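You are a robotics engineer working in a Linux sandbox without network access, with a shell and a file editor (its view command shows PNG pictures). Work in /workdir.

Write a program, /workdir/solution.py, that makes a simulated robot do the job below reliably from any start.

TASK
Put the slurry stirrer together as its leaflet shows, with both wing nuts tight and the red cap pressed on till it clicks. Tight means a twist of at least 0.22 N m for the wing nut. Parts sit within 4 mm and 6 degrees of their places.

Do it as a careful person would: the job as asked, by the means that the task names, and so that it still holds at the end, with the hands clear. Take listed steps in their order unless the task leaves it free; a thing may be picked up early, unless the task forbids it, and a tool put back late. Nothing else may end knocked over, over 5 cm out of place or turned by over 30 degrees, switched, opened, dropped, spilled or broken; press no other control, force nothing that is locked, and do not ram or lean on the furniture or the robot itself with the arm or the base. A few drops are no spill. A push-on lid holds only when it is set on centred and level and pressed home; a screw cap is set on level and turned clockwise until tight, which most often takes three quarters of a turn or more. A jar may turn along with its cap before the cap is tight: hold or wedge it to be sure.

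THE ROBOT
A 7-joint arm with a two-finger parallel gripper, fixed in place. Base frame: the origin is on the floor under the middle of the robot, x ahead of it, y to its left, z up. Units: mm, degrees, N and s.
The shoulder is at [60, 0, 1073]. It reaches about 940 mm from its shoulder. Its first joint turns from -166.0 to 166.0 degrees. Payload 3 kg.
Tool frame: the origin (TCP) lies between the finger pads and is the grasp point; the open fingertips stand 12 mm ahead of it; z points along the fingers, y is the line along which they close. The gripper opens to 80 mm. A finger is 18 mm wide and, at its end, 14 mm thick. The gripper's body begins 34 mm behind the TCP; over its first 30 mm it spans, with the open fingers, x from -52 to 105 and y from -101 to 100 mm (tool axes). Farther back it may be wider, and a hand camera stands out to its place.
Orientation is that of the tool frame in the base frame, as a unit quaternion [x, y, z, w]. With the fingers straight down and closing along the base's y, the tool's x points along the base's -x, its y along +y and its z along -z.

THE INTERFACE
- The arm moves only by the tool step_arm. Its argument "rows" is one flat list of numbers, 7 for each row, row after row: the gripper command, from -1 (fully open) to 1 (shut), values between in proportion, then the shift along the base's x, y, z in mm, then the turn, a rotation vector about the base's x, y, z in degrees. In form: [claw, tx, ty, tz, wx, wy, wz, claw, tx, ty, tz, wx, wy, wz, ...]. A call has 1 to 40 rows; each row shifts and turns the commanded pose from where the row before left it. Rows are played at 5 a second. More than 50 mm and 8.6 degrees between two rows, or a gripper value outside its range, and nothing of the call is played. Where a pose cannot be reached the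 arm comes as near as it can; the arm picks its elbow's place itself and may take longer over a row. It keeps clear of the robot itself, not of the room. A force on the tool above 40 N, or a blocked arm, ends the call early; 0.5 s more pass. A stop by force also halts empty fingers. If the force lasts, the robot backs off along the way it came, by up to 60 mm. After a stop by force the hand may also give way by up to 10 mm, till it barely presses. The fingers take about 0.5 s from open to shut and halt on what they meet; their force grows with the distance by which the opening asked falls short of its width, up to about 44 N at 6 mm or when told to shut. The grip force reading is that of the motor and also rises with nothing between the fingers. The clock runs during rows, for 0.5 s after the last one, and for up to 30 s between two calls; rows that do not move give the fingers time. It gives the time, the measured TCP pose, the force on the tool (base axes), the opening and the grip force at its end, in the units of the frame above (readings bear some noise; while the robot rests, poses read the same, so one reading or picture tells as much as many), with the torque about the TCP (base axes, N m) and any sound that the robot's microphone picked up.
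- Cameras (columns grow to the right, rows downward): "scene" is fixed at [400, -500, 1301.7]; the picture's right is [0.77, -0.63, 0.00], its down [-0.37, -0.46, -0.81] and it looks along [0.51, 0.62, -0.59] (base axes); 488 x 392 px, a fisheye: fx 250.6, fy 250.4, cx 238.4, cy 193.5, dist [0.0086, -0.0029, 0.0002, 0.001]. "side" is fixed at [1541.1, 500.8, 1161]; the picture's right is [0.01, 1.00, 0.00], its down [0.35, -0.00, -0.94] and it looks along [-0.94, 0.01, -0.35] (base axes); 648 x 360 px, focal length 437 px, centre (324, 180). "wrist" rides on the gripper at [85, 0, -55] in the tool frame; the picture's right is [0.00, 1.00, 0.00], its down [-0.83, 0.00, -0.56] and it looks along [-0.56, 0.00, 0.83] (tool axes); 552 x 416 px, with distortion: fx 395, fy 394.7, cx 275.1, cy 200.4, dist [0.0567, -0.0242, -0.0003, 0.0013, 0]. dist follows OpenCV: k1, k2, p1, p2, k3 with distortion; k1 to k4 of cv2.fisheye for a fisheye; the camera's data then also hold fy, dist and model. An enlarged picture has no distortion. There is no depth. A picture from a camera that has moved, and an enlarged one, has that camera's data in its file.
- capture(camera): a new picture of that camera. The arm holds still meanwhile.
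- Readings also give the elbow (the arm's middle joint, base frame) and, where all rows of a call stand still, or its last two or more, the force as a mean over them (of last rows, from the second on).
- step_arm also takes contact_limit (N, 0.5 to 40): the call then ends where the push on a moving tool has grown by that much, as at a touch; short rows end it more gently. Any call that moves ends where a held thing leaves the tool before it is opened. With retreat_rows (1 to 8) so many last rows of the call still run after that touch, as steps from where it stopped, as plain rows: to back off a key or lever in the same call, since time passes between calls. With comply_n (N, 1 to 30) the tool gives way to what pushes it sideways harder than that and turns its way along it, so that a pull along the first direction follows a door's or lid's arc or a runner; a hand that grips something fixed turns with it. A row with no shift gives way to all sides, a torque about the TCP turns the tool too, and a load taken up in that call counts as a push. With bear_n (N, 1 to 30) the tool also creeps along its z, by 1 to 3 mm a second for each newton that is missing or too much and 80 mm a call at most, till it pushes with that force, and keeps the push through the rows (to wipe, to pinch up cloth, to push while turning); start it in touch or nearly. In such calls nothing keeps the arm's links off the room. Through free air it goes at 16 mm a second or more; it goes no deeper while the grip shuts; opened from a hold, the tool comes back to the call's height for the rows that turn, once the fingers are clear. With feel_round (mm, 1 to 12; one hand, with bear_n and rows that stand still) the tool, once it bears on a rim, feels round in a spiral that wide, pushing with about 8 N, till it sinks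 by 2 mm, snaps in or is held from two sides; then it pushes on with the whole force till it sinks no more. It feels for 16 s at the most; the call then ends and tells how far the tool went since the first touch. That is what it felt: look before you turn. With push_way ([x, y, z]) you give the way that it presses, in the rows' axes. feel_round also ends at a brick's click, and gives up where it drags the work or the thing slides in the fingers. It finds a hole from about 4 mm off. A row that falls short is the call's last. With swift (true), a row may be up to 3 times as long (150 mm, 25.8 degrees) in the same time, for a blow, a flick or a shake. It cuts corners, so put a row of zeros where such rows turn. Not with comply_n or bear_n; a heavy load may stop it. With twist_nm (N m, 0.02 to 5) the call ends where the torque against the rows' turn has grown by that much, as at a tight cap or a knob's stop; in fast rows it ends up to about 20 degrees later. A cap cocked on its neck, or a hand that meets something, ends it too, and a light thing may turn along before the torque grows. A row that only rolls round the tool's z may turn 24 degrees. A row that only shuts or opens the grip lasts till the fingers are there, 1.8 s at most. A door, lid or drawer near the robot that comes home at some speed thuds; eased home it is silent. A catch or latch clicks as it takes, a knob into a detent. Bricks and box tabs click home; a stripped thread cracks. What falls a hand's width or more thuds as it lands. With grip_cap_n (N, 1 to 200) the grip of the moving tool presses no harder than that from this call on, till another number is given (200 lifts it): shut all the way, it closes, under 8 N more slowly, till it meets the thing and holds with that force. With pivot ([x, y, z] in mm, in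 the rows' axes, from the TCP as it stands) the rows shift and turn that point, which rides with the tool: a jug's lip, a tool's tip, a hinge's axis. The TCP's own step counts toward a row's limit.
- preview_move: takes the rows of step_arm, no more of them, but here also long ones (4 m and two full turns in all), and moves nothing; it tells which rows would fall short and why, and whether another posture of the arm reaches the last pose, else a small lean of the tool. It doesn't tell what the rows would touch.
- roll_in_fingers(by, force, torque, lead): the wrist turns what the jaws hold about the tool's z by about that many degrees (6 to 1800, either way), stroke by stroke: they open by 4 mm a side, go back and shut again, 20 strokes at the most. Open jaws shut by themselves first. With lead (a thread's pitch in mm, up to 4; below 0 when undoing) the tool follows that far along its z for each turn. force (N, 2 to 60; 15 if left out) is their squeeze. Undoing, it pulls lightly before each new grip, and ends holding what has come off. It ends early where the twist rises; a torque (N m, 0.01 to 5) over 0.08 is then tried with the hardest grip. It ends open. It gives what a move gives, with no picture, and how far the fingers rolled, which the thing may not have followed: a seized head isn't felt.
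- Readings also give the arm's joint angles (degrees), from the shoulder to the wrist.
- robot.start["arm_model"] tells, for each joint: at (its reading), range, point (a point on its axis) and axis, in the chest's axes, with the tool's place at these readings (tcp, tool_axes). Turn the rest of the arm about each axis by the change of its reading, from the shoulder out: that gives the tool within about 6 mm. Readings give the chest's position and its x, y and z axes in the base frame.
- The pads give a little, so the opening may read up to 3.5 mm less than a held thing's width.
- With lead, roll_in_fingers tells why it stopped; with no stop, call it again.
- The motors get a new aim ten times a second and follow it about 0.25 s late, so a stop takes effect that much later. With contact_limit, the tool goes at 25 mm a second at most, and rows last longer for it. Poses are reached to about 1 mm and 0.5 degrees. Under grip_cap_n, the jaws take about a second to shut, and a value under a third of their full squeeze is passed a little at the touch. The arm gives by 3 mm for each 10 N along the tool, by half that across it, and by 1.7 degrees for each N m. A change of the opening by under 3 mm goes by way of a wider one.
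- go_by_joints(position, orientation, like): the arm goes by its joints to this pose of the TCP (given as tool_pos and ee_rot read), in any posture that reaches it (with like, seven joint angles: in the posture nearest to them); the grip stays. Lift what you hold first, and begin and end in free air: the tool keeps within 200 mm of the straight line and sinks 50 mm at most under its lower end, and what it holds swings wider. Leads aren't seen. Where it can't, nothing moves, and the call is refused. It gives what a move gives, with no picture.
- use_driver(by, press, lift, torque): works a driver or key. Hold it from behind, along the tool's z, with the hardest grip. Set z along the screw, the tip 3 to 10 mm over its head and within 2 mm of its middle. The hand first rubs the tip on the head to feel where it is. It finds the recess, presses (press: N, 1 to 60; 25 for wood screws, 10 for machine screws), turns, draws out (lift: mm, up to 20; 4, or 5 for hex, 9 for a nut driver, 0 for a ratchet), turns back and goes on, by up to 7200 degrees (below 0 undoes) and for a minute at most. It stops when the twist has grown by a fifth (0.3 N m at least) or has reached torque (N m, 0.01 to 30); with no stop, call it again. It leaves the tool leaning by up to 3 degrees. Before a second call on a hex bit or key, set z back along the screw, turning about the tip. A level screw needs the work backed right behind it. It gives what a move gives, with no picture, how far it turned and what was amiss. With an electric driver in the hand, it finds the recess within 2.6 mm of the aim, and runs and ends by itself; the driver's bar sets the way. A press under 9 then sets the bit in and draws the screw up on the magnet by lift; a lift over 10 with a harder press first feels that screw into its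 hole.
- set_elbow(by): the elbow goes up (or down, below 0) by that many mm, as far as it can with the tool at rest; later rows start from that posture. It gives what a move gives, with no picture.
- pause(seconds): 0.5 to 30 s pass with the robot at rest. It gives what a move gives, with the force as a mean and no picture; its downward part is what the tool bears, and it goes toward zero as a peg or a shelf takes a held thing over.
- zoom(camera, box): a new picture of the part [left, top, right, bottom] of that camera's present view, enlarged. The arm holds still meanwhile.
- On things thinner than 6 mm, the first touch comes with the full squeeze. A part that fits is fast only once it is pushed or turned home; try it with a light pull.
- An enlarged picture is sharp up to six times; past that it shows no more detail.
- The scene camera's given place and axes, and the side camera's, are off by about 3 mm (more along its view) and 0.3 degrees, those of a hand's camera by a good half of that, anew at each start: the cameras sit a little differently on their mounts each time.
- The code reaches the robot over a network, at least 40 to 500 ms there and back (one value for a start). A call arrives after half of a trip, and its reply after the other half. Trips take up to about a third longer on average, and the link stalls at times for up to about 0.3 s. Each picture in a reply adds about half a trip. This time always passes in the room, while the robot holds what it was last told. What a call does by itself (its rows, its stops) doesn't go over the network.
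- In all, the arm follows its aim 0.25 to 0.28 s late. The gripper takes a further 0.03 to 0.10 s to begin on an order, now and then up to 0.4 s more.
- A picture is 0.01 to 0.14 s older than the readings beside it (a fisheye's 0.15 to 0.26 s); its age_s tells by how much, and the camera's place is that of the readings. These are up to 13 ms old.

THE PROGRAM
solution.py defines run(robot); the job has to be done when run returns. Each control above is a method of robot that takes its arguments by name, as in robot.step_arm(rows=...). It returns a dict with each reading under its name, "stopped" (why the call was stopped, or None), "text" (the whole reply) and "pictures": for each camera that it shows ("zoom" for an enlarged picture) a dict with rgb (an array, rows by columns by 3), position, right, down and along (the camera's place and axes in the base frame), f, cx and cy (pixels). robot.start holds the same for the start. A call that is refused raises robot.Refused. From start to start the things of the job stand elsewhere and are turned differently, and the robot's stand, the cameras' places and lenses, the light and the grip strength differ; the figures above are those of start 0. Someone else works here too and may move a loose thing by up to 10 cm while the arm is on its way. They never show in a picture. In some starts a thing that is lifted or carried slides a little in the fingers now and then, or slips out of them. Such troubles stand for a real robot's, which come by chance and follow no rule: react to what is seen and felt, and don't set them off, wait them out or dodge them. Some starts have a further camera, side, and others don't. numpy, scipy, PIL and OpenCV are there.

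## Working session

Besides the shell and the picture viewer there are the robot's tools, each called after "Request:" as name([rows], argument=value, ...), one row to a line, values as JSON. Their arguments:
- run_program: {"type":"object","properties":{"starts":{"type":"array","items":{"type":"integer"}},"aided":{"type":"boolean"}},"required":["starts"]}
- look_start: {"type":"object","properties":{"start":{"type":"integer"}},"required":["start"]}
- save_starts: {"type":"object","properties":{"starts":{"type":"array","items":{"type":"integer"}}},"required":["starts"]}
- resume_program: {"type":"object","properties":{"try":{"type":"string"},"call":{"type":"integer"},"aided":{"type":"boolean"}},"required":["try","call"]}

Start 0 reads:
time_s: 0.0
tool_pos: [-25.7, 491.2, 1069.3]
ee_rot: [0.0, 1.0, 0.0, 0.0]
ft_force: [0.4, 0.0, -0.2]
ft_torque: [0.03, 0.01, -0.01]
grip_width: 80.1
gripper_force: 0.0
joint angles: [57.5, -10.8, 40.7, 128.1, 8.1, 60.4, 93.8]
elbow: [15.3, 28.3, 1395.3]
chest position: [-0.0, -0.1, 1072.9]
chest axes: [[1.0, 0.0, 0.0], [0.0, 1.0, 0.0], [0.0, 0.0, 1.0]]
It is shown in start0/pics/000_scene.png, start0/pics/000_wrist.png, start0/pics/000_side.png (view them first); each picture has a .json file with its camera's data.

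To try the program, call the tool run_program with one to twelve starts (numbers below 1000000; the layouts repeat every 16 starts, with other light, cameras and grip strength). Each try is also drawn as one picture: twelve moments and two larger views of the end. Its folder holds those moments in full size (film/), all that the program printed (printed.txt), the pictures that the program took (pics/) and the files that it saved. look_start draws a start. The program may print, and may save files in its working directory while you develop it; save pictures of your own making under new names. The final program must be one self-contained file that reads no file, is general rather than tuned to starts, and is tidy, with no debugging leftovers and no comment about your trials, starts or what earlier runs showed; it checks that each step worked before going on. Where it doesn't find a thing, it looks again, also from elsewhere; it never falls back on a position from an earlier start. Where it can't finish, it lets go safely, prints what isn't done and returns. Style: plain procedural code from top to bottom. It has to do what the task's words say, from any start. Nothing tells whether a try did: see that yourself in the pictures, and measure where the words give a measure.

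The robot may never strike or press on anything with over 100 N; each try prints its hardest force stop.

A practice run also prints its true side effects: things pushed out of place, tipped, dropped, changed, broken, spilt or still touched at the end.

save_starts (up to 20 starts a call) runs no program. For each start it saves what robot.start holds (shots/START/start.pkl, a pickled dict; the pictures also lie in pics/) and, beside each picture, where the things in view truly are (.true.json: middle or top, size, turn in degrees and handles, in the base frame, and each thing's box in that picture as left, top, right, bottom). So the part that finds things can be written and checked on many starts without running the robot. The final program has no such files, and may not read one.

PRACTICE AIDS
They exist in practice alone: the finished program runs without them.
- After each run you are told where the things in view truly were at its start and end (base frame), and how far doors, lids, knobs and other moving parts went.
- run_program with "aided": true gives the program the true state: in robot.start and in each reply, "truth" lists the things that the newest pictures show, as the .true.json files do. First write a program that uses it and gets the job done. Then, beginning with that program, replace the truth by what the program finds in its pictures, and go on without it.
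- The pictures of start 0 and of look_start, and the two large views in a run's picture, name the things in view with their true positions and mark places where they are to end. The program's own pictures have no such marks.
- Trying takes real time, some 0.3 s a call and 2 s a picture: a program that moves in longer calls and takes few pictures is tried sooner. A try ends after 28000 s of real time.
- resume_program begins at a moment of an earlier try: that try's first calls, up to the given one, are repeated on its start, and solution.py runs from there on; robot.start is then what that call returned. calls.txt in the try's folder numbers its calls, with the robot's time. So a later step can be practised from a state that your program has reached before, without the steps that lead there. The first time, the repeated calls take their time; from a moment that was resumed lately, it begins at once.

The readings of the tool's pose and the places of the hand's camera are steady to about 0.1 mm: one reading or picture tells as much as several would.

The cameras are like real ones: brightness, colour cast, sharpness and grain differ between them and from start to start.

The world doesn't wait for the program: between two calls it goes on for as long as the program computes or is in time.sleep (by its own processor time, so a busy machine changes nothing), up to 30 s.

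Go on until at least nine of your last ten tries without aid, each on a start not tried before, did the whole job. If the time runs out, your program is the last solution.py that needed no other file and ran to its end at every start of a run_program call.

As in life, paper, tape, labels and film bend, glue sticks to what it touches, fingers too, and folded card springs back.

```bash
cd /workdir; ls -laR . | head -50; cat start0/pics/*.json
```

```text
.:
total 16
drwxr-xr-x  4 agent agent 4096 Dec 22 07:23 .
drwxr-xr-x 22 root  root  4096 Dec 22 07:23 ..
drwxr-xr-x  2 agent agent 4096 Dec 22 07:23 pics
drwxr-xr-x  3 agent agent 4096 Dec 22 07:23 start0

./pics:
total 8
drwxr-xr-x 2 agent agent 4096 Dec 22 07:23 .
drwxr-xr-x 4 agent agent 4096 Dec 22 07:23 ..

./start0:
total 12
drwxr-xr-x 3 agent agent 4096 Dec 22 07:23 .
drwxr-xr-x 4 agent agent 4096 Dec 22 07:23 ..
drwxr-xr-x 2 agent agent 4096 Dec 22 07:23 pics

./start0/pics:
total 968
drwxr-xr-x 2 agent agent   4096 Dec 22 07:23 .
drwxr-xr-x 3 agent agent   4096 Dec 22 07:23 ..
-rw-r--r-- 1 agent agent    272 Jan  1  1970 000_scene.json
-rw-r--r-- 1 agent agent 296697 Jan  1  1970 000_scene.png
-rw-r--r-- 1 agent agent    194 Jan  1  1970 000_side.json
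-rw-r--r-- 1 agent agent 380271 Jan  1  1970 000_side.png
-rw-r--r-- 1 agent agent    272 Jan  1  1970 000_wrist.json
-rw-r--r-- 1 agent agent 288616 Jan  1  1970 000_wrist.png
{"position": [400.0, -500.0, 1301.7], "right": [0.7747, -0.6323, 0.0], "down": [-0.3744, -0.4588, -0.8058], "along": [0.5095, 0.6243, -0.5922], "f": 250.6, "cx": 238.4, "cy": 193.5, "fy": 250.4, "dist": [0.0086, -0.0029, 0.0002, 0.001], "model": "fisheye", "age_s": 0.182}{"position": [1541.1, 500.8, 1161.0], "right": [0.0137, 0.9999, 0.0], "down": [0.348, -0.0048, -0.9375], "along": [-0.9374, 0.0129, -0.348], "f": 437.3, "cx": 324.0, "cy": 180.0, "age_s": 0.108}{"position": [-111.6, 491.0, 1124.3], "right": [0.0005, 1.0, 0.002], "down": [0.8264, -0.0016, 0.5632], "along": [0.5632, 0.0015, -0.8264], "f": 395.0, "cx": 275.1, "cy": 200.4, "fy": 394.7, "dist": [0.0567, -0.0242, -0.0003, 0.0013, 0], "model": "radial", "age_s": 0.031}
```

View /workdir/start0/pics/000_scene.png

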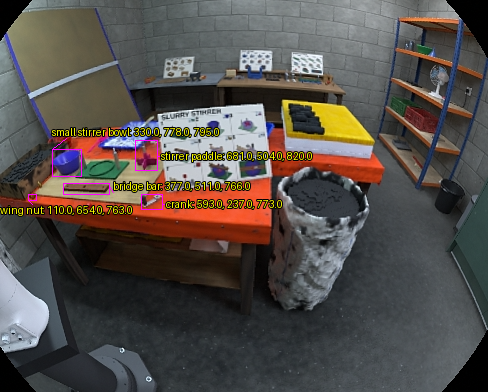

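View /workdir/start0/pics/000_wrist.png

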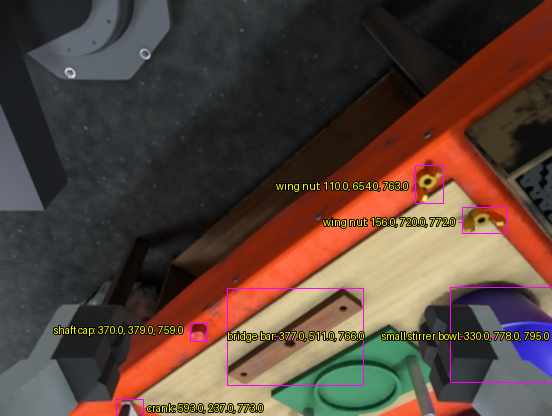

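View /workdir/start0/pics/000_side.png

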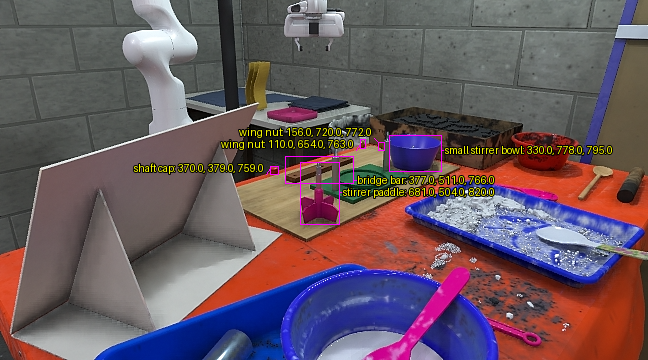

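Request:
save_starts(starts=[0,1,2,3,4,5,6,7,8,9,10,11,12,13,14,15])

```text
shots/0: start.pkl, pics/000_scene.true.json, pics/000_wrist.true.json, pics/000_side.true.json
shots/1: start.pkl, pics/000_scene.true.json, pics/000_wrist.true.json, pics/000_side.true.json
shots/2: start.pkl, pics/000_scene.true.json, pics/000_wrist.true.json, pics/000_side.true.json
shots/3: start.pkl, pics/000_scene.true.json, pics/000_wrist.true.json, pics/000_side.true.json
shots/4: start.pkl, pics/000_scene.true.json, pics/000_wrist.true.json, pics/000_side.true.json
shots/5: start.pkl, pics/000_scene.true.json, pics/000_wrist.true.json, pics/000_side.true.json
shots/6: start.pkl, pics/000_scene.true.json, pics/000_wrist.true.json, pics/000_side.true.json
shots/7: start.pkl, pics/000_scene.true.json, pics/000_wrist.true.json, pics/000_side.true.json
shots/8: start.pkl, pics/000_scene.true.json, pics/000_wrist.true.json, pics/000_side.true.json
shots/9: start.pkl, pics/000_scene.true.json, pics/000_wrist.true.json, pics/000_side.true.json
shots/10: start.pkl, pics/000_scene.true.json, pics/000_wrist.true.json, pics/000_side.true.json
shots/11: start.pkl, pics/000_scene.true.json, pics/000_wrist.true.json, pics/000_side.true.json
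shots/12: start.pkl, pics/000_scene.true.json, pics/000_wrist.true.json, pics/000_side.true.json
shots/13: start.pkl, pics/000_scene.true.json, pics/000_wrist.true.json, pics/000_side.true.json
shots/14: start.pkl, pics/000_scene.true.json, pics/000_wrist.true.json, pics/000_side.true.json
shots/15: start.pkl, pics/000_scene.true.json, pics/000_wrist.true.json, pics/000_side.true.json
```

```bash
cd /workdir; nproc; free -g; python3 -c "import cv2, scipy, numpy, sys; print(cv2.__version__, scipy.__version__, numpy.__version__, sys.version)"; pip list 2>/dev/null | head -50
```

```text
2
               total        used        free      shared  buff/cache   available
Mem:               3           0           3           0           0           3
Swap:              0           0           0
4.12.0 1.16.1 2.3.5 3.13.15 (main, Aug  5 2026, 12:25:43) [GCC 15.3.0]
```

```bash
cd /workdir; ls -R shots/0; cat shots/0/pics/*.true.json; python3 -c "
import pickle
d=pickle.load(open('shots/0/start.pkl','rb'))
for k,v in d.items():
    if k=='pictures':
        for c,p in v.items(): print(c,{a:(b if a!='rgb' else b.shape) for a,b in p.items()})
    else: print(k,v)
"
```

```text
shots/0:
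pics
start.pkl

shots/0/pics:
000_scene.json
000_scene.png
000_scene.true.json
000_side.json
000_side.png
000_side.true.json
000_wrist.json
000_wrist.png
000_wrist.true.json
{"time_s": 0.0, "things": [{"name": "small stirrer bowl", "centre": [330.0, 778.0, 795.0], "size": [154.0, 154.0, 73.0], "yaw": -45.0, "tilt": 0, "foot_top_z": [759.0, 832.0], "box": [52, 149, 81, 176]}, {"name": "stirrer paddle", "centre": [681.0, 504.0, 820.0], "size": [106.0, 106.0, 123.0], "yaw": -40.0, "tilt": 0, "foot_top_z": [759.0, 882.0], "box": [135, 140, 157, 170]}, {"name": "bridge bar", "centre": [377.0, 511.0, 766.0], "size": [240.0, 38.0, 14.0], "yaw": -43.0, "tilt": 0, "foot_top_z": [759.0, 773.0], "box": [63, 183, 109, 194]}, {"name": "crank", "centre": [593.0, 237.0, 773.0], "size": [76.0, 22.0, 46.0], "yaw": -174.0, "tilt": 0, "foot_top_z": [750.0, 796.0], "box": [141, 194, 162, 209]}, {"name": "wing nut", "centre": [156.0, 720.0, 772.0], "size": [42.0, 18.0, 26.0], "yaw": 108.0, "tilt": 0, "foot_top_z": [759.0, 785.0]}, {"name": "wing nut", "centre": [110.0, 654.0, 763.0], "size": [42.0, 18.0, 26.0], "yaw": 165.0, "tilt": 0, "foot_top_z": [750.0, 776.0], "box": [28, 194, 36, 200]}, {"name": "shaft cap", "centre": [370.0, 379.0, 759.0], "size": [22.0, 22.0, 18.0], "yaw": -88.0, "tilt": 0, "foot_top_z": [750.0, 768.0]}]}{"time_s": 0.0, "things": [{"name": "small stirrer bowl", "centre": [330.0, 778.0, 795.0], "size": [154.0, 154.0, 73.0], "yaw": -45.0, "tilt": 0, "foot_top_z": [759.0, 832.0], "box": [389, 135, 441, 171]}, {"name": "stirrer paddle", "centre": [681.0, 504.0, 820.0], "size": [106.0, 106.0, 123.0], "yaw": -40.0, "tilt": 0, "foot_top_z": [759.0, 882.0], "box": [300, 162, 339, 224]}, {"name": "bridge bar", "centre": [377.0, 511.0, 766.0], "size": [240.0, 38.0, 14.0], "yaw":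 -43.0, "tilt": 0, "foot_top_z": [759.0, 773.0], "box": [285, 156, 353, 183]}, {"name": "crank", "centre": [593.0, 237.0, 773.0], "size": [76.0, 22.0, 46.0], "yaw": -174.0, "tilt": 0, "foot_top_z": [750.0, 796.0]}, {"name": "wing nut", "centre": [156.0, 720.0, 772.0], "size": [42.0, 18.0, 26.0], "yaw": 108.0, "tilt": 0, "foot_top_z": [759.0, 785.0], "box": [378, 142, 384, 150]}, {"name": "wing nut", "centre": [110.0, 654.0, 763.0], "size": [42.0, 18.0, 26.0], "yaw": 165.0, "tilt": 0, "foot_top_z": [750.0, 776.0], "box": [360, 139, 365, 148]}, {"name": "shaft cap", "centre": [370.0, 379.0, 759.0], "size": [22.0, 22.0, 18.0], "yaw": -88.0, "tilt": 0, "foot_top_z": [750.0, 768.0], "box": [270, 166, 278, 174]}]}{"time_s": 0.0, "things": [{"name": "small stirrer bowl", "centre": [330.0, 778.0, 795.0], "size": [154.0, 154.0, 73.0], "yaw": -45.0, "tilt": 0, "foot_top_z": [759.0, 832.0], "box": [450, 287, 569, 382]}, {"name": "stirrer paddle", "centre": [681.0, 504.0, 820.0], "size": [106.0, 106.0, 123.0], "yaw": -40.0, "tilt": 0, "foot_top_z": [759.0, 882.0]}, {"name": "bridge bar", "centre": [377.0, 511.0, 766.0], "size": [240.0, 38.0, 14.0], "yaw": -43.0, "tilt": 0, "foot_top_z": [759.0, 773.0], "box": [227, 288, 363, 385]}, {"name": "crank", "centre": [593.0, 237.0, 773.0], "size": [76.0, 22.0, 46.0], "yaw": -174.0, "tilt": 0, "foot_top_z": [750.0, 796.0], "box": [116, 399, 143, 420]}, {"name": "wing nut", "centre": [156.0, 720.0, 772.0], "size": [42.0, 18.0, 26.0], "yaw": 108.0, "tilt": 0, "foot_top_z": [759.0, 785.0], "box": [462, 207, 506, 233]}, {"name": "wing nut", "centre": [110.0, 654.0, 763.0], "size": [42.0, 18.0, 26.0], "yaw": 165.0, "tilt": 0, "foot_top_z": [750.0, 776.0], "box": [415, 165, 443, 203]}, {"name": "shaft cap", "centre": [370.0, 379.0, 759.0], "size":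 [22.0, 22.0, 18.0], "yaw": -88.0, "tilt": 0, "foot_top_z": [750.0, 768.0], "box": [190, 323, 207, 341]}]}stopped None
text time_s: 0.0
tool_pos: [-25.7, 491.2, 1069.3]
ee_rot: [0.0, 1.0, 0.0, 0.0]
ft_force: [0.4, 0.0, -0.2]
ft_torque: [0.03, 0.01, -0.01]
grip_width: 80.1
gripper_force: 0.0
joint angles: [57.5, -10.8, 40.7, 128.1, 8.1, 60.4, 93.8]
elbow: [15.3, 28.3, 1395.3]
chest position: [-0.0, -0.1, 1072.9]
chest axes: [[1.0, 0.0, 0.0], [0.0, 1.0, 0.0], [0.0, 0.0, 1.0]]
time_s 0.0
tool_pos [-25.7, 491.2, 1069.3]
ee_rot [0.0, 1.0, 0.0, 0.0]
ft_force [0.4, 0.0, -0.2]
ft_torque [0.03, 0.01, -0.01]
grip_width 80.1
gripper_force 0.0
joint angles [57.5, -10.8, 40.7, 128.1, 8.1, 60.4, 93.8]
elbow [15.3, 28.3, 1395.3]
chest position [-0.0, -0.1, 1072.9]
chest axes [[1.0, 0.0, 0.0], [0.0, 1.0, 0.0], [0.0, 0.0, 1.0]]
scene {'position': array([ 400. , -500. , 1301.7]), 'right': array([ 0.7747, -0.6323,  0.    ]), 'down': array([-0.3744, -0.4588, -0.8058]), 'along': array([ 0.5095,  0.6243, -0.5922]), 'f': 250.6, 'cx': 238.4, 'cy': 193.5, 'fy': 250.4, 'dist': array([ 0.0086, -0.0029,  0.0002,  0.001 ]), 'model': 'fisheye', 'age_s': 0.182, 'rgb': (392, 488, 3)}
wrist {'position': array([-111.6,  491. , 1124.3]), 'right': array([5.e-04, 1.e+00, 2.e-03]), 'down': array([ 0.8264, -0.0016,  0.5632]), 'along': array([ 0.5632,  0.0015, -0.8264]), 'f': 395.0, 'cx': 275.1, 'cy': 200.4, 'fy': 394.7, 'dist': array([ 0.0567, -0.0242, -0.0003,  0.0013,  0.    ]), 'model': 'radial', 'age_s': 0.031, 'rgb': (416, 552, 3)}
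side {'position': array([1541.1,  500.8, 1161. ]), 'right': array([0.0137, 0.9999, 0.    ]), 'down': array([ 0.348 , -0.0048, -0.9375]), 'along': array([-0.9374,  0.0129, -0.348 ]), 'f': 437.3, 'cx': 324.0, 'cy': 180.0, 'age_s': 0.108, 'rgb': (360, 648, 3)}
arm_model {'at': [57.52, -10.75, 40.74, 128.05, 8.06, 60.39, 93.76], 'range': [[-164.0, 164.0], [-99.0, 99.0], [-164.0, 164.0], [6.0, 174.0], [-164.0, 164.0], [-33.0, 179.0], [-209.0, 119.0]], 'point': [[60.0, 0.0, 0.0], [60.0, 0.0, 0.0], [28.3, -49.7, 310.5], [15.9, 31.0, 322.1], [-20.2, 403.6, 203.3], [-20.2, 403.6, 203.3], [-25.9, 491.4, 96.3]], 'axis': [[0.0, 0.0, 1.0], [-0.8436, 0.537, 0.0], [-0.1002, -0.1574, 0.9824], [-0.9835, -0.134, -0.1218], [-0.057, 0.8675, -0.4942], [-0.9979, -0.0655, 0.0001], [-0.0001, -0.0002, -1.0]], 'slides': [False, False, False, False, False, False, False], 'tcp': [-25.9, 491.4, -3.7], 'tool_axes': [[-1.0, 0.0001, 0.0001], [0.0001, 1.0, -0.0002], [-0.0001, -0.0002, -1.0]]}
```

```bash
cd /workdir; cat > mont.py <<'E'
import sys, cv2, numpy as np
def mont(files, cols, out, scale=1.0, labels=None):
    ims=[cv2.imread(f) if isinstance(f,str) else f for f in files]
    h=max(i.shape[0] for i in ims); w=max(i.shape[1] for i in ims)
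    rows=(len(ims)+cols-1)//cols
    M=np.zeros((rows*h,cols*w,3),np.uint8)
    for k,i in enumerate(ims):
        i=i.copy()
        if labels: cv2.putText(i,str(labels[k]),(5,20),cv2.FONT_HERSHEY_SIMPLEX,0.7,(0,255,255),2)
        M[(k//cols)*h:(k//cols)*h+i.shape[0],(k%cols)*w:(k%cols)*w+i.shape[1]]=i
    if scale!=1: M=cv2.resize(M,None,fx=scale,fy=scale,interpolation=cv2.INTER_AREA if scale<1 else cv2.INTER_CUBIC)
    cv2.imwrite(out,M)
if __name__=='__main__':
    mont(sys.argv[4:],int(sys.argv[2]),sys.argv[1],float(sys.argv[3]),list(range(len(sys.argv)-4)))
E
mkdir -p v; python3 mont.py v/scene.png 4 1 $(for i in $(seq 0 15); do echo shots/$i/pics/000_scene.png; done); python3 mont.py v/wrist.png 4 0.9 $(for i in $(seq 0 15); do echo shots/$i/pics/000_wrist.png; done)
python3 - <<'E'
import pickle,json
for i in range(16):
    d=pickle.load(open(f'shots/{i}/start.pkl','rb'))
    print(i,d['tool_pos'],d['ee_rot'],d['joint angles'],d['chest position'],list(d['pictures']), d['pictures']['scene']['position'],d['pictures']['scene']['along'], d['pictures']['scene']['rgb'].shape,d['pictures']['wrist']['rgb'].shape,d['pictures']['wrist']['f'])
    t=json.load(open(f'shots/{i}/pics/000_scene.true.json'))
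    for x in t['things']: print('    ',x['name'],x['centre'],x['size'],x['yaw'],x['tilt'],x['foot_top_z'])
E
```

```text
0 [-25.7, 491.2, 1069.3] [0.0, 1.0, 0.0, 0.0] [57.5, -10.8, 40.7, 128.1, 8.1, 60.4, 93.8] [-0.0, -0.1, 1072.9] ['scene', 'wrist', 'side'] [ 400.  -500.  1301.7] [ 0.5095  0.6243 -0.5922] (392, 488, 3) (416, 552, 3) 395.0
     small stirrer bowl [330.0, 778.0, 795.0] [154.0, 154.0, 73.0] -45.0 0 [759.0, 832.0]
     stirrer paddle [681.0, 504.0, 820.0] [106.0, 106.0, 123.0] -40.0 0 [759.0, 882.0]
     bridge bar [377.0, 511.0, 766.0] [240.0, 38.0, 14.0] -43.0 0 [759.0, 773.0]
     crank [593.0, 237.0, 773.0] [76.0, 22.0, 46.0] -174.0 0 [750.0, 796.0]
     wing nut [156.0, 720.0, 772.0] [42.0, 18.0, 26.0] 108.0 0 [759.0, 785.0]
     wing nut [110.0, 654.0, 763.0] [42.0, 18.0, 26.0] 165.0 0 [750.0, 776.0]
     shaft cap [370.0, 379.0, 759.0] [22.0, 22.0, 18.0] -88.0 0 [750.0, 768.0]
1 [404.0, 69.8, 1016.4] [0.0, 1.0, 0.0, 0.0] [9.7, -31.5, 1.8, 158.0, 1.2, 53.5, 10.5] [-0.0, 0.1, 1073.1] ['scene', 'wrist', 'side'] [  50.  -500.  1301.7] [ 0.8171  0.1116 -0.5656] (392, 488, 3) (416, 552, 3) 395.0
     small stirrer bowl [583.0, 417.0, 795.0] [154.0, 154.0, 73.0] -90.0 0 [759.0, 832.0]
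     stirrer paddle [675.0, -32.0, 820.0] [106.0, 106.0, 123.0] 6.0 0 [759.0, 882.0]
     bridge bar [428.0, 195.0, 766.0] [240.0, 38.0, 14.0] -88.0 0 [759.0, 773.0]
     crank [483.0, -16.0, 782.0] [76.0, 22.0, 46.0] -100.0 0 [759.0, 805.0]
     wing nut [467.0, 524.0, 759.0] [42.0, 18.0, 26.0] -4.0 90 [744.0, 773.0]
     wing nut [342.0, 238.0, 763.0] [42.0, 18.0, 26.0] 73.0 0 [750.0, 776.0]
     shaft cap [561.0, 5.0, 768.0] [22.0, 22.0, 18.0] 6.0 0 [759.0, 777.0]
     plywood work board [528.0, 195.0, 754.0] [620.0, 330.0, 9.0] -90.0 0 [750.0, 759.0]
     stirrer stand [578.0, 195.0, 819.0] [240.0, 144.0, 120.0] -90.0 0 [759.0, 879.0]
2 [0.8, 403.8, 1033.7] [0.001, 1.0, 0.0, 0.0] [60.7, -26.8, 36.4, 146.7, 18.7, 56.9, 83.7] [-0.0, -0.1, 1073.0] ['scene', 'wrist', 'side'] [  50.   650.  1301.8] [ 0.6808 -0.0296 -0.7319] (392, 488, 3) (416, 552, 3) 395.0
     small stirrer bowl [223.0, 672.0, 795.0] [154.0, 154.0, 73.0] -45.0 0 [759.0, 832.0]
     stirrer paddle [547.0, 377.0, 820.0] [106.0, 106.0, 123.0] -25.0 0 [759.0, 882.0]
     bridge bar [271.0, 405.0, 766.0] [240.0, 38.0, 14.0] -43.0 0 [759.0, 773.0]
     crank [282.0, 284.0, 779.0] [76.0, 22.0, 46.0] 104.0 14 [750.0, 809.0]
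     wing nut [151.0, 542.0, 772.0] [42.0, 18.0, 26.0] 156.0 0 [759.0, 785.0]
     wing nut [59.0, 541.0, 772.0] [42.0, 18.0, 26.0] 163.0 0 [759.0, 785.0]
     shaft cap [346.0, 243.0, 768.0] [22.0, 22.0, 18.0] -159.0 0 [759.0, 777.0]
     plywood work board [342.0, 476.0, 754.0] [620.0, 330.0, 9.0] -45.0 0 [750.0, 759.0]
3 [312.4, -284.6, 1098.9] [0.0, 1.0, 0.0, 0.0] [-28.8, -32.5, -17.4, 144.7, -10.0, 67.0, -39.7] [-0.0, 0.1, 1073.1] ['scene', 'wrist', 'side'] [ 400.  -650.  1461.8] [-0.0777  0.9187 -0.3873] (392, 488, 3) (416, 552, 3) 395.0
     small stirrer bowl [672.0, -153.0, 795.0] [154.0, 154.0, 73.0] -135.0 0 [759.0, 832.0]
     stirrer paddle [432.0, -534.0, 820.0] [106.0, 106.0, 123.0] -82.0 0 [759.0, 882.0]
     bridge bar [405.0, -200.0, 766.0] [240.0, 38.0, 14.0] -133.0 0 [759.0, 773.0]
     crank [368.0, -410.0, 782.0] [76.0, 22.0, 46.0] -176.0 0 [759.0, 805.0]
     wing nut [406.0, -89.0, 765.0] [42.0, 18.0, 26.0] -43.0 18 [746.0, 785.0]
     wing nut [622.0, 0.0, 772.0] [42.0, 18.0, 26.0] -115.0 0 [759.0, 785.0]
     shaft cap [266.0, -214.0, 759.0] [22.0, 22.0, 18.0] 173.0 0 [750.0, 768.0]
     plywood work board [476.0, -271.0, 754.0] [620.0, 330.0, 9.0] -135.0 0 [750.0, 759.0]
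     stirrer stand [511.0, -306.0, 819.0] [240.0, 144.0, 120.0] -135.0 0 [759.0, 879.0]
4 [151.7, 453.9, 1013.7] [0.0, 1.0, 0.0, 0.0] [77.8, -10.3, 0.7, 139.3, 0.2, 51.0, 78.4] [-0.0, 0.0, 1072.8] ['scene', 'wrist', 'side'] [ 220.   650.  1301.8] [ 0.3633 -0.3523 -0.8625] (392, 488, 3) (416, 552, 3) 395.0
     small stirrer bowl [330.0, 707.0, 795.0] [154.0, 154.0, 73.0] -45.0 0 [759.0, 832.0]
     stirrer paddle [735.0, 486.0, 818.0] [106.0, 106.0, 123.0] -46.0 9 [749.0, 887.0]
     bridge bar [377.0, 441.0, 766.0] [240.0, 38.0, 14.0] -43.0 0 [759.0, 773.0]
     crank [487.0, 209.0, 778.0] [76.0, 22.0, 46.0] 173.0 12 [749.0, 807.0]
     wing nut [138.0, 590.0, 772.0] [42.0, 18.0, 26.0] 139.0 0 [759.0, 785.0]
     wing nut [421.0, 315.0, 772.0] [42.0, 18.0, 26.0] 103.0 0 [759.0, 785.0]
     shaft cap [345.0, 387.0, 768.0] [22.0, 22.0, 18.0] 91.0 0 [759.0, 777.0]
     plywood work board [448.0, 511.0, 754.0] [620.0, 330.0, 9.0] -45.0 0 [750.0, 759.0]
     stirrer stand [483.0, 547.0, 819.0] [240.0, 144.0, 120.0] -45.0 0 [759.0, 879.0]
5 [228.6, 403.9, 1003.9] [0.0, 1.0, 0.0, 0.0] [66.6, -13.7, 0.8, 144.5, 0.2, 49.2, 67.2] [0.0, 0.1, 1073.1] ['scene', 'wrist', 'side'] [ 220.   650.  1301.7] [-0.1654 -0.0891 -0.9822] (392, 488, 3) (416, 552, 3) 395.0
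     small stirrer bowl [294.0, 813.0, 795.0] [154.0, 154.0, 73.0] -45.0 0 [759.0, 832.0]
     stirrer paddle [600.0, 518.0, 820.0] [106.0, 106.0, 123.0] 113.0 0 [759.0, 882.0]
     bridge bar [342.0, 547.0, 766.0] [240.0, 38.0, 14.0] -43.0 0 [759.0, 773.0]
     crank [540.0, 435.0, 782.0] [76.0, 22.0, 46.0] 139.0 0 [759.0, 805.0]
     wing nut [116.0, 714.0, 772.0] [42.0, 18.0, 26.0] 35.0 0 [759.0, 785.0]
     wing nut [182.0, 777.0, 772.0] [42.0, 18.0, 26.0] 144.0 0 [759.0, 785.0]
     shaft cap [288.0, 524.0, 768.0] [22.0, 22.0, 18.0] 162.0 0 [759.0, 777.0]
     plywood work board [412.0, 617.0, 754.0] [620.0, 330.0, 9.0] -45.0 0 [750.0, 759.0]
     stirrer stand [448.0, 653.0, 819.0] [240.0, 144.0, 120.0] -45.0 0 [759.0, 879.0]
6 [118.4, 452.1, 1074.0] [0.0, 1.0, 0.0, 0.0] [75.4, -15.9, 6.9, 135.5, 2.2, 60.3, 80.9] [-0.0, -0.1, 1073.0] ['scene', 'wrist', 'side'] [ 220.  -500.  1461.8] [ 0.1918  0.9778 -0.0847] (392, 488, 3) (416, 552, 3) 395.0
     small stirrer bowl [179.0, 805.0, 795.0] [154.0, 154.0, 73.0] -130.0 0 [759.0, 832.0]
     stirrer paddle [524.0, 462.0, 820.0] [106.0, 106.0, 123.0] 42.0 0 [759.0, 882.0]
     bridge bar [235.0, 511.0, 766.0] [240.0, 38.0, 14.0] -43.0 0 [759.0, 773.0]
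     crank [453.0, 357.0, 782.0] [76.0, 22.0, 46.0] -147.0 0 [759.0, 805.0]
     wing nut [83.0, 574.0, 772.0] [42.0, 18.0, 26.0] -143.0 0 [759.0, 785.0]
     wing nut [203.0, 456.0, 772.0] [42.0, 18.0, 26.0] 126.0 0 [759.0, 785.0]
     shaft cap [168.0, 510.0, 768.0] [22.0, 22.0, 18.0] 137.0 0 [759.0, 777.0]
     plywood work board [306.0, 582.0, 754.0] [620.0, 330.0, 9.0] -45.0 0 [750.0, 759.0]
     stirrer stand [342.0, 617.0, 819.0] [240.0, 144.0, 120.0] -45.0 0 [759.0, 879.0]
7 [-41.9, 375.3, 1006.1] [0.0, 1.0, 0.0, 0.0] [73.7, -26.5, 31.7, 152.2, 17.3, 52.1, 91.8] [-0.1, 0.2, 1073.1] ['scene', 'wrist', 'side'] [ 220.   500.  1461.8] [ 0.0957 -0.2969 -0.9501] (392, 488, 3) (416, 552, 3) 395.0
     small stirrer bowl [330.0, 636.0, 795.0] [154.0, 154.0, 73.0] -45.0 0 [759.0, 832.0]
     stirrer paddle [683.0, 402.0, 820.0] [106.0, 106.0, 123.0] -134.0 0 [759.0, 882.0]
     bridge bar [377.0, 370.0, 766.0] [240.0, 38.0, 14.0] -43.0 0 [759.0, 773.0]
     crank [625.0, 308.0, 782.0] [76.0, 22.0, 46.0] 73.0 0 [759.0, 805.0]
     wing nut [213.0, 421.0, 763.0] [42.0, 18.0, 26.0] 166.0 0 [750.0, 776.0]
     wing nut [159.0, 467.0, 763.0] [42.0, 18.0, 26.0] -165.0 0 [750.0, 776.0]
     shaft cap [348.0, 283.0, 759.0] [22.0, 22.0, 18.0] 175.0 0 [750.0, 768.0]
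8 [384.1, 54.3, 1050.5] [0.0, 1.0, 0.0, -0.001] [18.8, -39.6, -8.9, 157.8, -6.4, 61.6, 14.9] [-0.1, 0.1, 1073.0] ['scene', 'wrist', 'side'] [  50.   650.  1301.8] [ 0.84    0.1494 -0.5216] (392, 488, 3) (416, 552, 3) 395.0
     small stirrer bowl [583.0, 617.0, 795.0] [154.0, 154.0, 73.0] -90.0 0 [759.0, 832.0]
     stirrer paddle [626.0, 180.0, 820.0] [106.0, 106.0, 123.0] -26.0 0 [759.0, 882.0]
     bridge bar [412.0, 424.0, 766.0] [240.0, 38.0, 14.0] 70.0 0 [759.0, 773.0]
     crank [455.0, 257.0, 782.0] [76.0, 22.0, 46.0] -132.0 0 [759.0, 805.0]
     wing nut [397.0, 697.0, 772.0] [42.0, 18.0, 26.0] -93.0 0 [759.0, 785.0]
     wing nut [408.0, 652.0, 772.0] [42.0, 18.0, 26.0] 4.0 0 [759.0, 785.0]
     shaft cap [505.0, 168.0, 768.0] [22.0, 22.0, 18.0] -97.0 0 [759.0, 777.0]
     stirrer leaflet [619.0, -176.0, 883.0] [420.0, 193.0, 265.0] -72.0 0 [750.0, 1015.0]
9 [407.6, 263.1, 1020.2] [0.0, 1.0, 0.0, 0.0] [36.8, -15.5, 0.3, 143.6, 0.1, 51.9, 37.0] [0.0, -0.2, 1073.0] ['scene', 'wrist', 'side'] [ 220.   650.  1301.8] [ 0.4082 -0.0629 -0.9107] (392, 488, 3) (416, 552, 3) 395.0
     small stirrer bowl [400.0, 707.0, 795.0] [154.0, 154.0, 73.0] -45.0 0 [759.0, 832.0]
     stirrer paddle [723.0, 412.0, 820.0] [106.0, 106.0, 123.0] -25.0 0 [759.0, 882.0]
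     bridge bar [390.0, 428.0, 766.0] [240.0, 38.0, 14.0] 152.0 0 [759.0, 773.0]
     crank [533.0, 318.0, 782.0] [76.0, 22.0, 46.0] 169.0 0 [759.0, 805.0]
     wing nut [229.0, 641.0, 772.0] [42.0, 18.0, 26.0] 23.0 0 [759.0, 785.0]
     wing nut [180.0, 589.0, 759.0] [42.0, 18.0, 26.0] -73.0 90 [744.0, 773.0]
     shaft cap [635.0, 228.0, 768.0] [22.0, 22.0, 18.0] 123.0 0 [759.0, 777.0]
     plywood work board [518.0, 511.0, 754.0] [620.0, 330.0, 9.0] -45.0 0 [750.0, 759.0]
     stirrer stand [554.0, 547.0, 819.0] [240.0, 144.0, 120.0] -45.0 0 [759.0, 879.0]
10 [45.9, 384.6, 1041.4] [0.0, 1.0, 0.0, 0.0] [67.3, -29.2, 24.0, 150.1, 13.6, 57.7, 81.2] [-0.0, 0.2, 1072.9] ['scene', 'wrist', 'side'] [  50.   500.  1301.8] [ 0.7957 -0.0941 -0.5984] (392, 488, 3) (416, 552, 3) 395.0
     small stirrer bowl [365.0, 742.0, 795.0] [154.0, 154.0, 73.0] -45.0 0 [759.0, 832.0]
     stirrer paddle [693.0, 468.0, 820.0] [106.0, 106.0, 123.0] -137.0 0 [759.0, 882.0]
     bridge bar [412.0, 476.0, 766.0] [240.0, 38.0, 14.0] -43.0 0 [759.0, 773.0]
     crank [434.0, 320.0, 773.0] [76.0, 22.0, 46.0] -29.0 0 [750.0, 796.0]
     wing nut [319.0, 616.0, 772.0] [42.0, 18.0, 26.0] 42.0 0 [759.0, 785.0]
     wing nut [217.0, 534.0, 759.0] [42.0, 18.0, 26.0] -25.0 90 [744.0, 773.0]
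     shaft cap [363.0, 390.0, 759.0] [22.0, 22.0, 18.0] 1.0 0 [750.0, 768.0]
11 [85.1, 509.4, 1021.7] [0.0, 1.0, 0.0, 0.0] [79.6, -3.1, 7.6, 130.0, 0.5, 53.1, 86.8] [0.0, -0.1, 1073.0] ['scene', 'wrist', 'side'] [ 220.   500.  1461.8] [-0.2666 -0.2802 -0.9222] (392, 488, 3) (416, 552, 3) 395.0
     small stirrer bowl [330.0, 707.0, 795.0] [154.0, 154.0, 73.0] -45.0 0 [759.0, 832.0]
     stirrer paddle [692.0, 471.0, 820.0] [106.0, 106.0, 123.0] 137.0 0 [759.0, 882.0]
     bridge bar [386.0, 373.0, 766.0] [240.0, 38.0, 14.0] -62.0 0 [759.0, 773.0]
     crank [584.0, 187.0, 780.0] [76.0, 22.0, 46.0] 131.0 10 [750.0, 809.0]
     wing nut [293.0, 534.0, 772.0] [42.0, 18.0, 26.0] 163.0 0 [759.0, 785.0]
     wing nut [170.0, 530.0, 763.0] [42.0, 18.0, 26.0] 114.0 0 [750.0, 776.0]
     shaft cap [658.0, 325.0, 768.0] [22.0, 22.0, 18.0] -20.0 0 [759.0, 777.0]
     low brown carton [112.0, 854.0, 797.0] [270.0, 420.0, 95.0] 135.0 0 [750.0, 845.0]
12 [225.8, 310.1, 1002.4] [0.0, 1.0, 0.0, 0.0] [61.9, -29.9, 0.0, 159.1, 0.0, 50.8, 61.9] [-0.1, 0.1, 1072.9] ['scene', 'wrist', 'side'] [ 220.   650.  1301.7] [ 0.0297 -0.6202 -0.7839] (392, 488, 3) (416, 552, 3) 395.0
     small stirrer bowl [259.0, 778.0, 795.0] [154.0, 154.0, 73.0] -45.0 0 [759.0, 832.0]
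     stirrer paddle [582.0, 483.0, 820.0] [106.0, 106.0, 123.0] -25.0 0 [759.0, 882.0]
     bridge bar [260.0, 460.0, 765.0] [240.0, 38.0, 14.0] -43.0 21 [750.0, 780.0]
     crank [523.0, 356.0, 782.0] [76.0, 22.0, 46.0] -143.0 0 [759.0, 805.0]
     wing nut [98.0, 695.0, 772.0] [42.0, 18.0, 26.0] 38.0 0 [759.0, 785.0]
     wing nut [306.0, 515.0, 772.0] [42.0, 18.0, 26.0] -2.0 0 [759.0, 785.0]
     shaft cap [381.0, 367.0, 768.0] [22.0, 22.0, 18.0] 58.0 0 [759.0, 777.0]
     plywood work board [377.0, 582.0, 754.0] [620.0, 330.0, 9.0] -45.0 0 [750.0, 759.0]
     stirrer stand [412.0, 617.0, 819.0] [240.0, 144.0, 120.0] -45.0 0 [759.0, 879.0]
13 [216.0, 503.8, 1034.5] [0.0, 1.0, 0.0, 0.0] [72.3, -1.2, 0.5, 125.6, 0.0, 55.6, 72.8] [-0.0, -0.1, 1073.1] ['scene', 'wrist', 'side'] [ 400.   650.  1301.8] [-0.3214 -0.5076 -0.7994] (392, 488, 3) (416, 552, 3) 395.0
     small stirrer bowl [188.0, 636.0, 795.0] [154.0, 154.0, 73.0] -45.0 0 [759.0, 832.0]
     stirrer paddle [598.0, 415.0, 817.0] [106.0, 106.0, 123.0] -76.0 12 [741.0, 893.0]
     bridge bar [235.0, 370.0, 766.0] [240.0, 38.0, 14.0] -43.0 0 [759.0, 773.0]
     crank [424.0, 260.0, 782.0] [76.0, 22.0, 46.0] -55.0 0 [759.0, 805.0]
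     wing nut [83.0, 386.0, 763.0] [42.0, 18.0, 26.0] -32.0 0 [750.0, 776.0]
     wing nut [206.0, 261.0, 763.0] [42.0, 18.0, 26.0] -42.0 0 [750.0, 776.0]
     shaft cap [404.0, 161.0, 768.0] [22.0, 22.0, 18.0] -50.0 0 [759.0, 777.0]
     stirrer stand [342.0, 476.0, 819.0] [240.0, 144.0, 120.0] -45.0 0 [759.0, 879.0]
     plywood work board [306.0, 441.0, 754.0] [620.0, 330.0, 9.0] -45.0 0 [750.0, 759.0]
14 [268.4, 487.9, 1002.5] [0.0, 1.0, 0.0, 0.0] [66.8, 1.7, 0.1, 127.2, 0.0, 51.1, 66.9] [-0.0, -0.1, 1073.1] ['scene', 'wrist', 'side'] [ 400.   650.  1301.8] [ 0.4712 -0.405  -0.7835] (392, 488, 3) (416, 552, 3) 395.0
     small stirrer bowl [336.0, 745.0, 795.0] [154.0, 154.0, 73.0] -136.0 0 [759.0, 832.0]
     stirrer paddle [748.0, 466.0, 819.0] [106.0, 106.0, 123.0] 52.0 10 [748.0, 890.0]
     bridge bar [365.0, 462.0, 766.0] [240.0, 38.0, 14.0] -65.0 0 [759.0, 773.0]
     crank [586.0, 412.0, 782.0] [76.0, 22.0, 46.0] -148.0 0 [759.0, 805.0]
     wing nut [209.0, 562.0, 772.0] [42.0, 18.0, 26.0] -58.0 0 [759.0, 785.0]
     wing nut [262.0, 432.0, 763.0] [42.0, 18.0, 26.0] -36.0 0 [750.0, 776.0]
     shaft cap [682.0, 356.0, 768.0] [22.0, 22.0, 18.0] -126.0 0 [759.0, 777.0]
     plywood work board [448.0, 511.0, 754.0] [620.0, 330.0, 9.0] -45.0 0 [750.0, 759.0]
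     stirrer stand [483.0, 547.0, 819.0] [240.0, 144.0, 120.0] -45.0 0 [759.0, 879.0]
15 [334.3, 351.6, 1083.1] [0.0, 1.0, 0.0, 0.0] [52.9, -18.0, -0.8, 136.3, -0.3, 61.8, 52.3] [-0.0, 0.0, 1072.9] ['scene', 'wrist', 'side'] [ 220.  -500.  1461.7] [ 0.0179  0.5547 -0.8319] (392, 488, 3) (416, 552, 3) 395.0
     small stirrer bowl [325.0, 796.0, 795.0] [154.0, 154.0, 73.0] -32.0 0 [759.0, 832.0]
     stirrer paddle [637.0, 501.0, 820.0] [106.0, 106.0, 123.0] 42.0 0 [759.0, 882.0]
     bridge bar [376.0, 441.0, 766.0] [240.0, 38.0, 14.0] -62.0 0 [759.0, 773.0]
     crank [438.0, 524.0, 782.0] [76.0, 22.0, 46.0] -43.0 0 [759.0, 805.0]
     wing nut [111.0, 653.0, 763.0] [42.0, 18.0, 26.0] 90.0 0 [750.0, 776.0]
     wing nut [247.0, 531.0, 765.0] [42.0, 18.0, 26.0] -115.0 17 [746.0, 784.0]
     shaft cap [614.0, 353.0, 768.0] [22.0, 22.0, 18.0] -134.0 0 [759.0, 777.0]
     plywood work board [448.0, 582.0, 754.0] [620.0, 330.0, 9.0] -45.0 0 [750.0, 759.0]
     stirrer stand [483.0, 617.0, 819.0] [240.0, 144.0, 120.0] -45.0 0 [759.0, 879.0]
```

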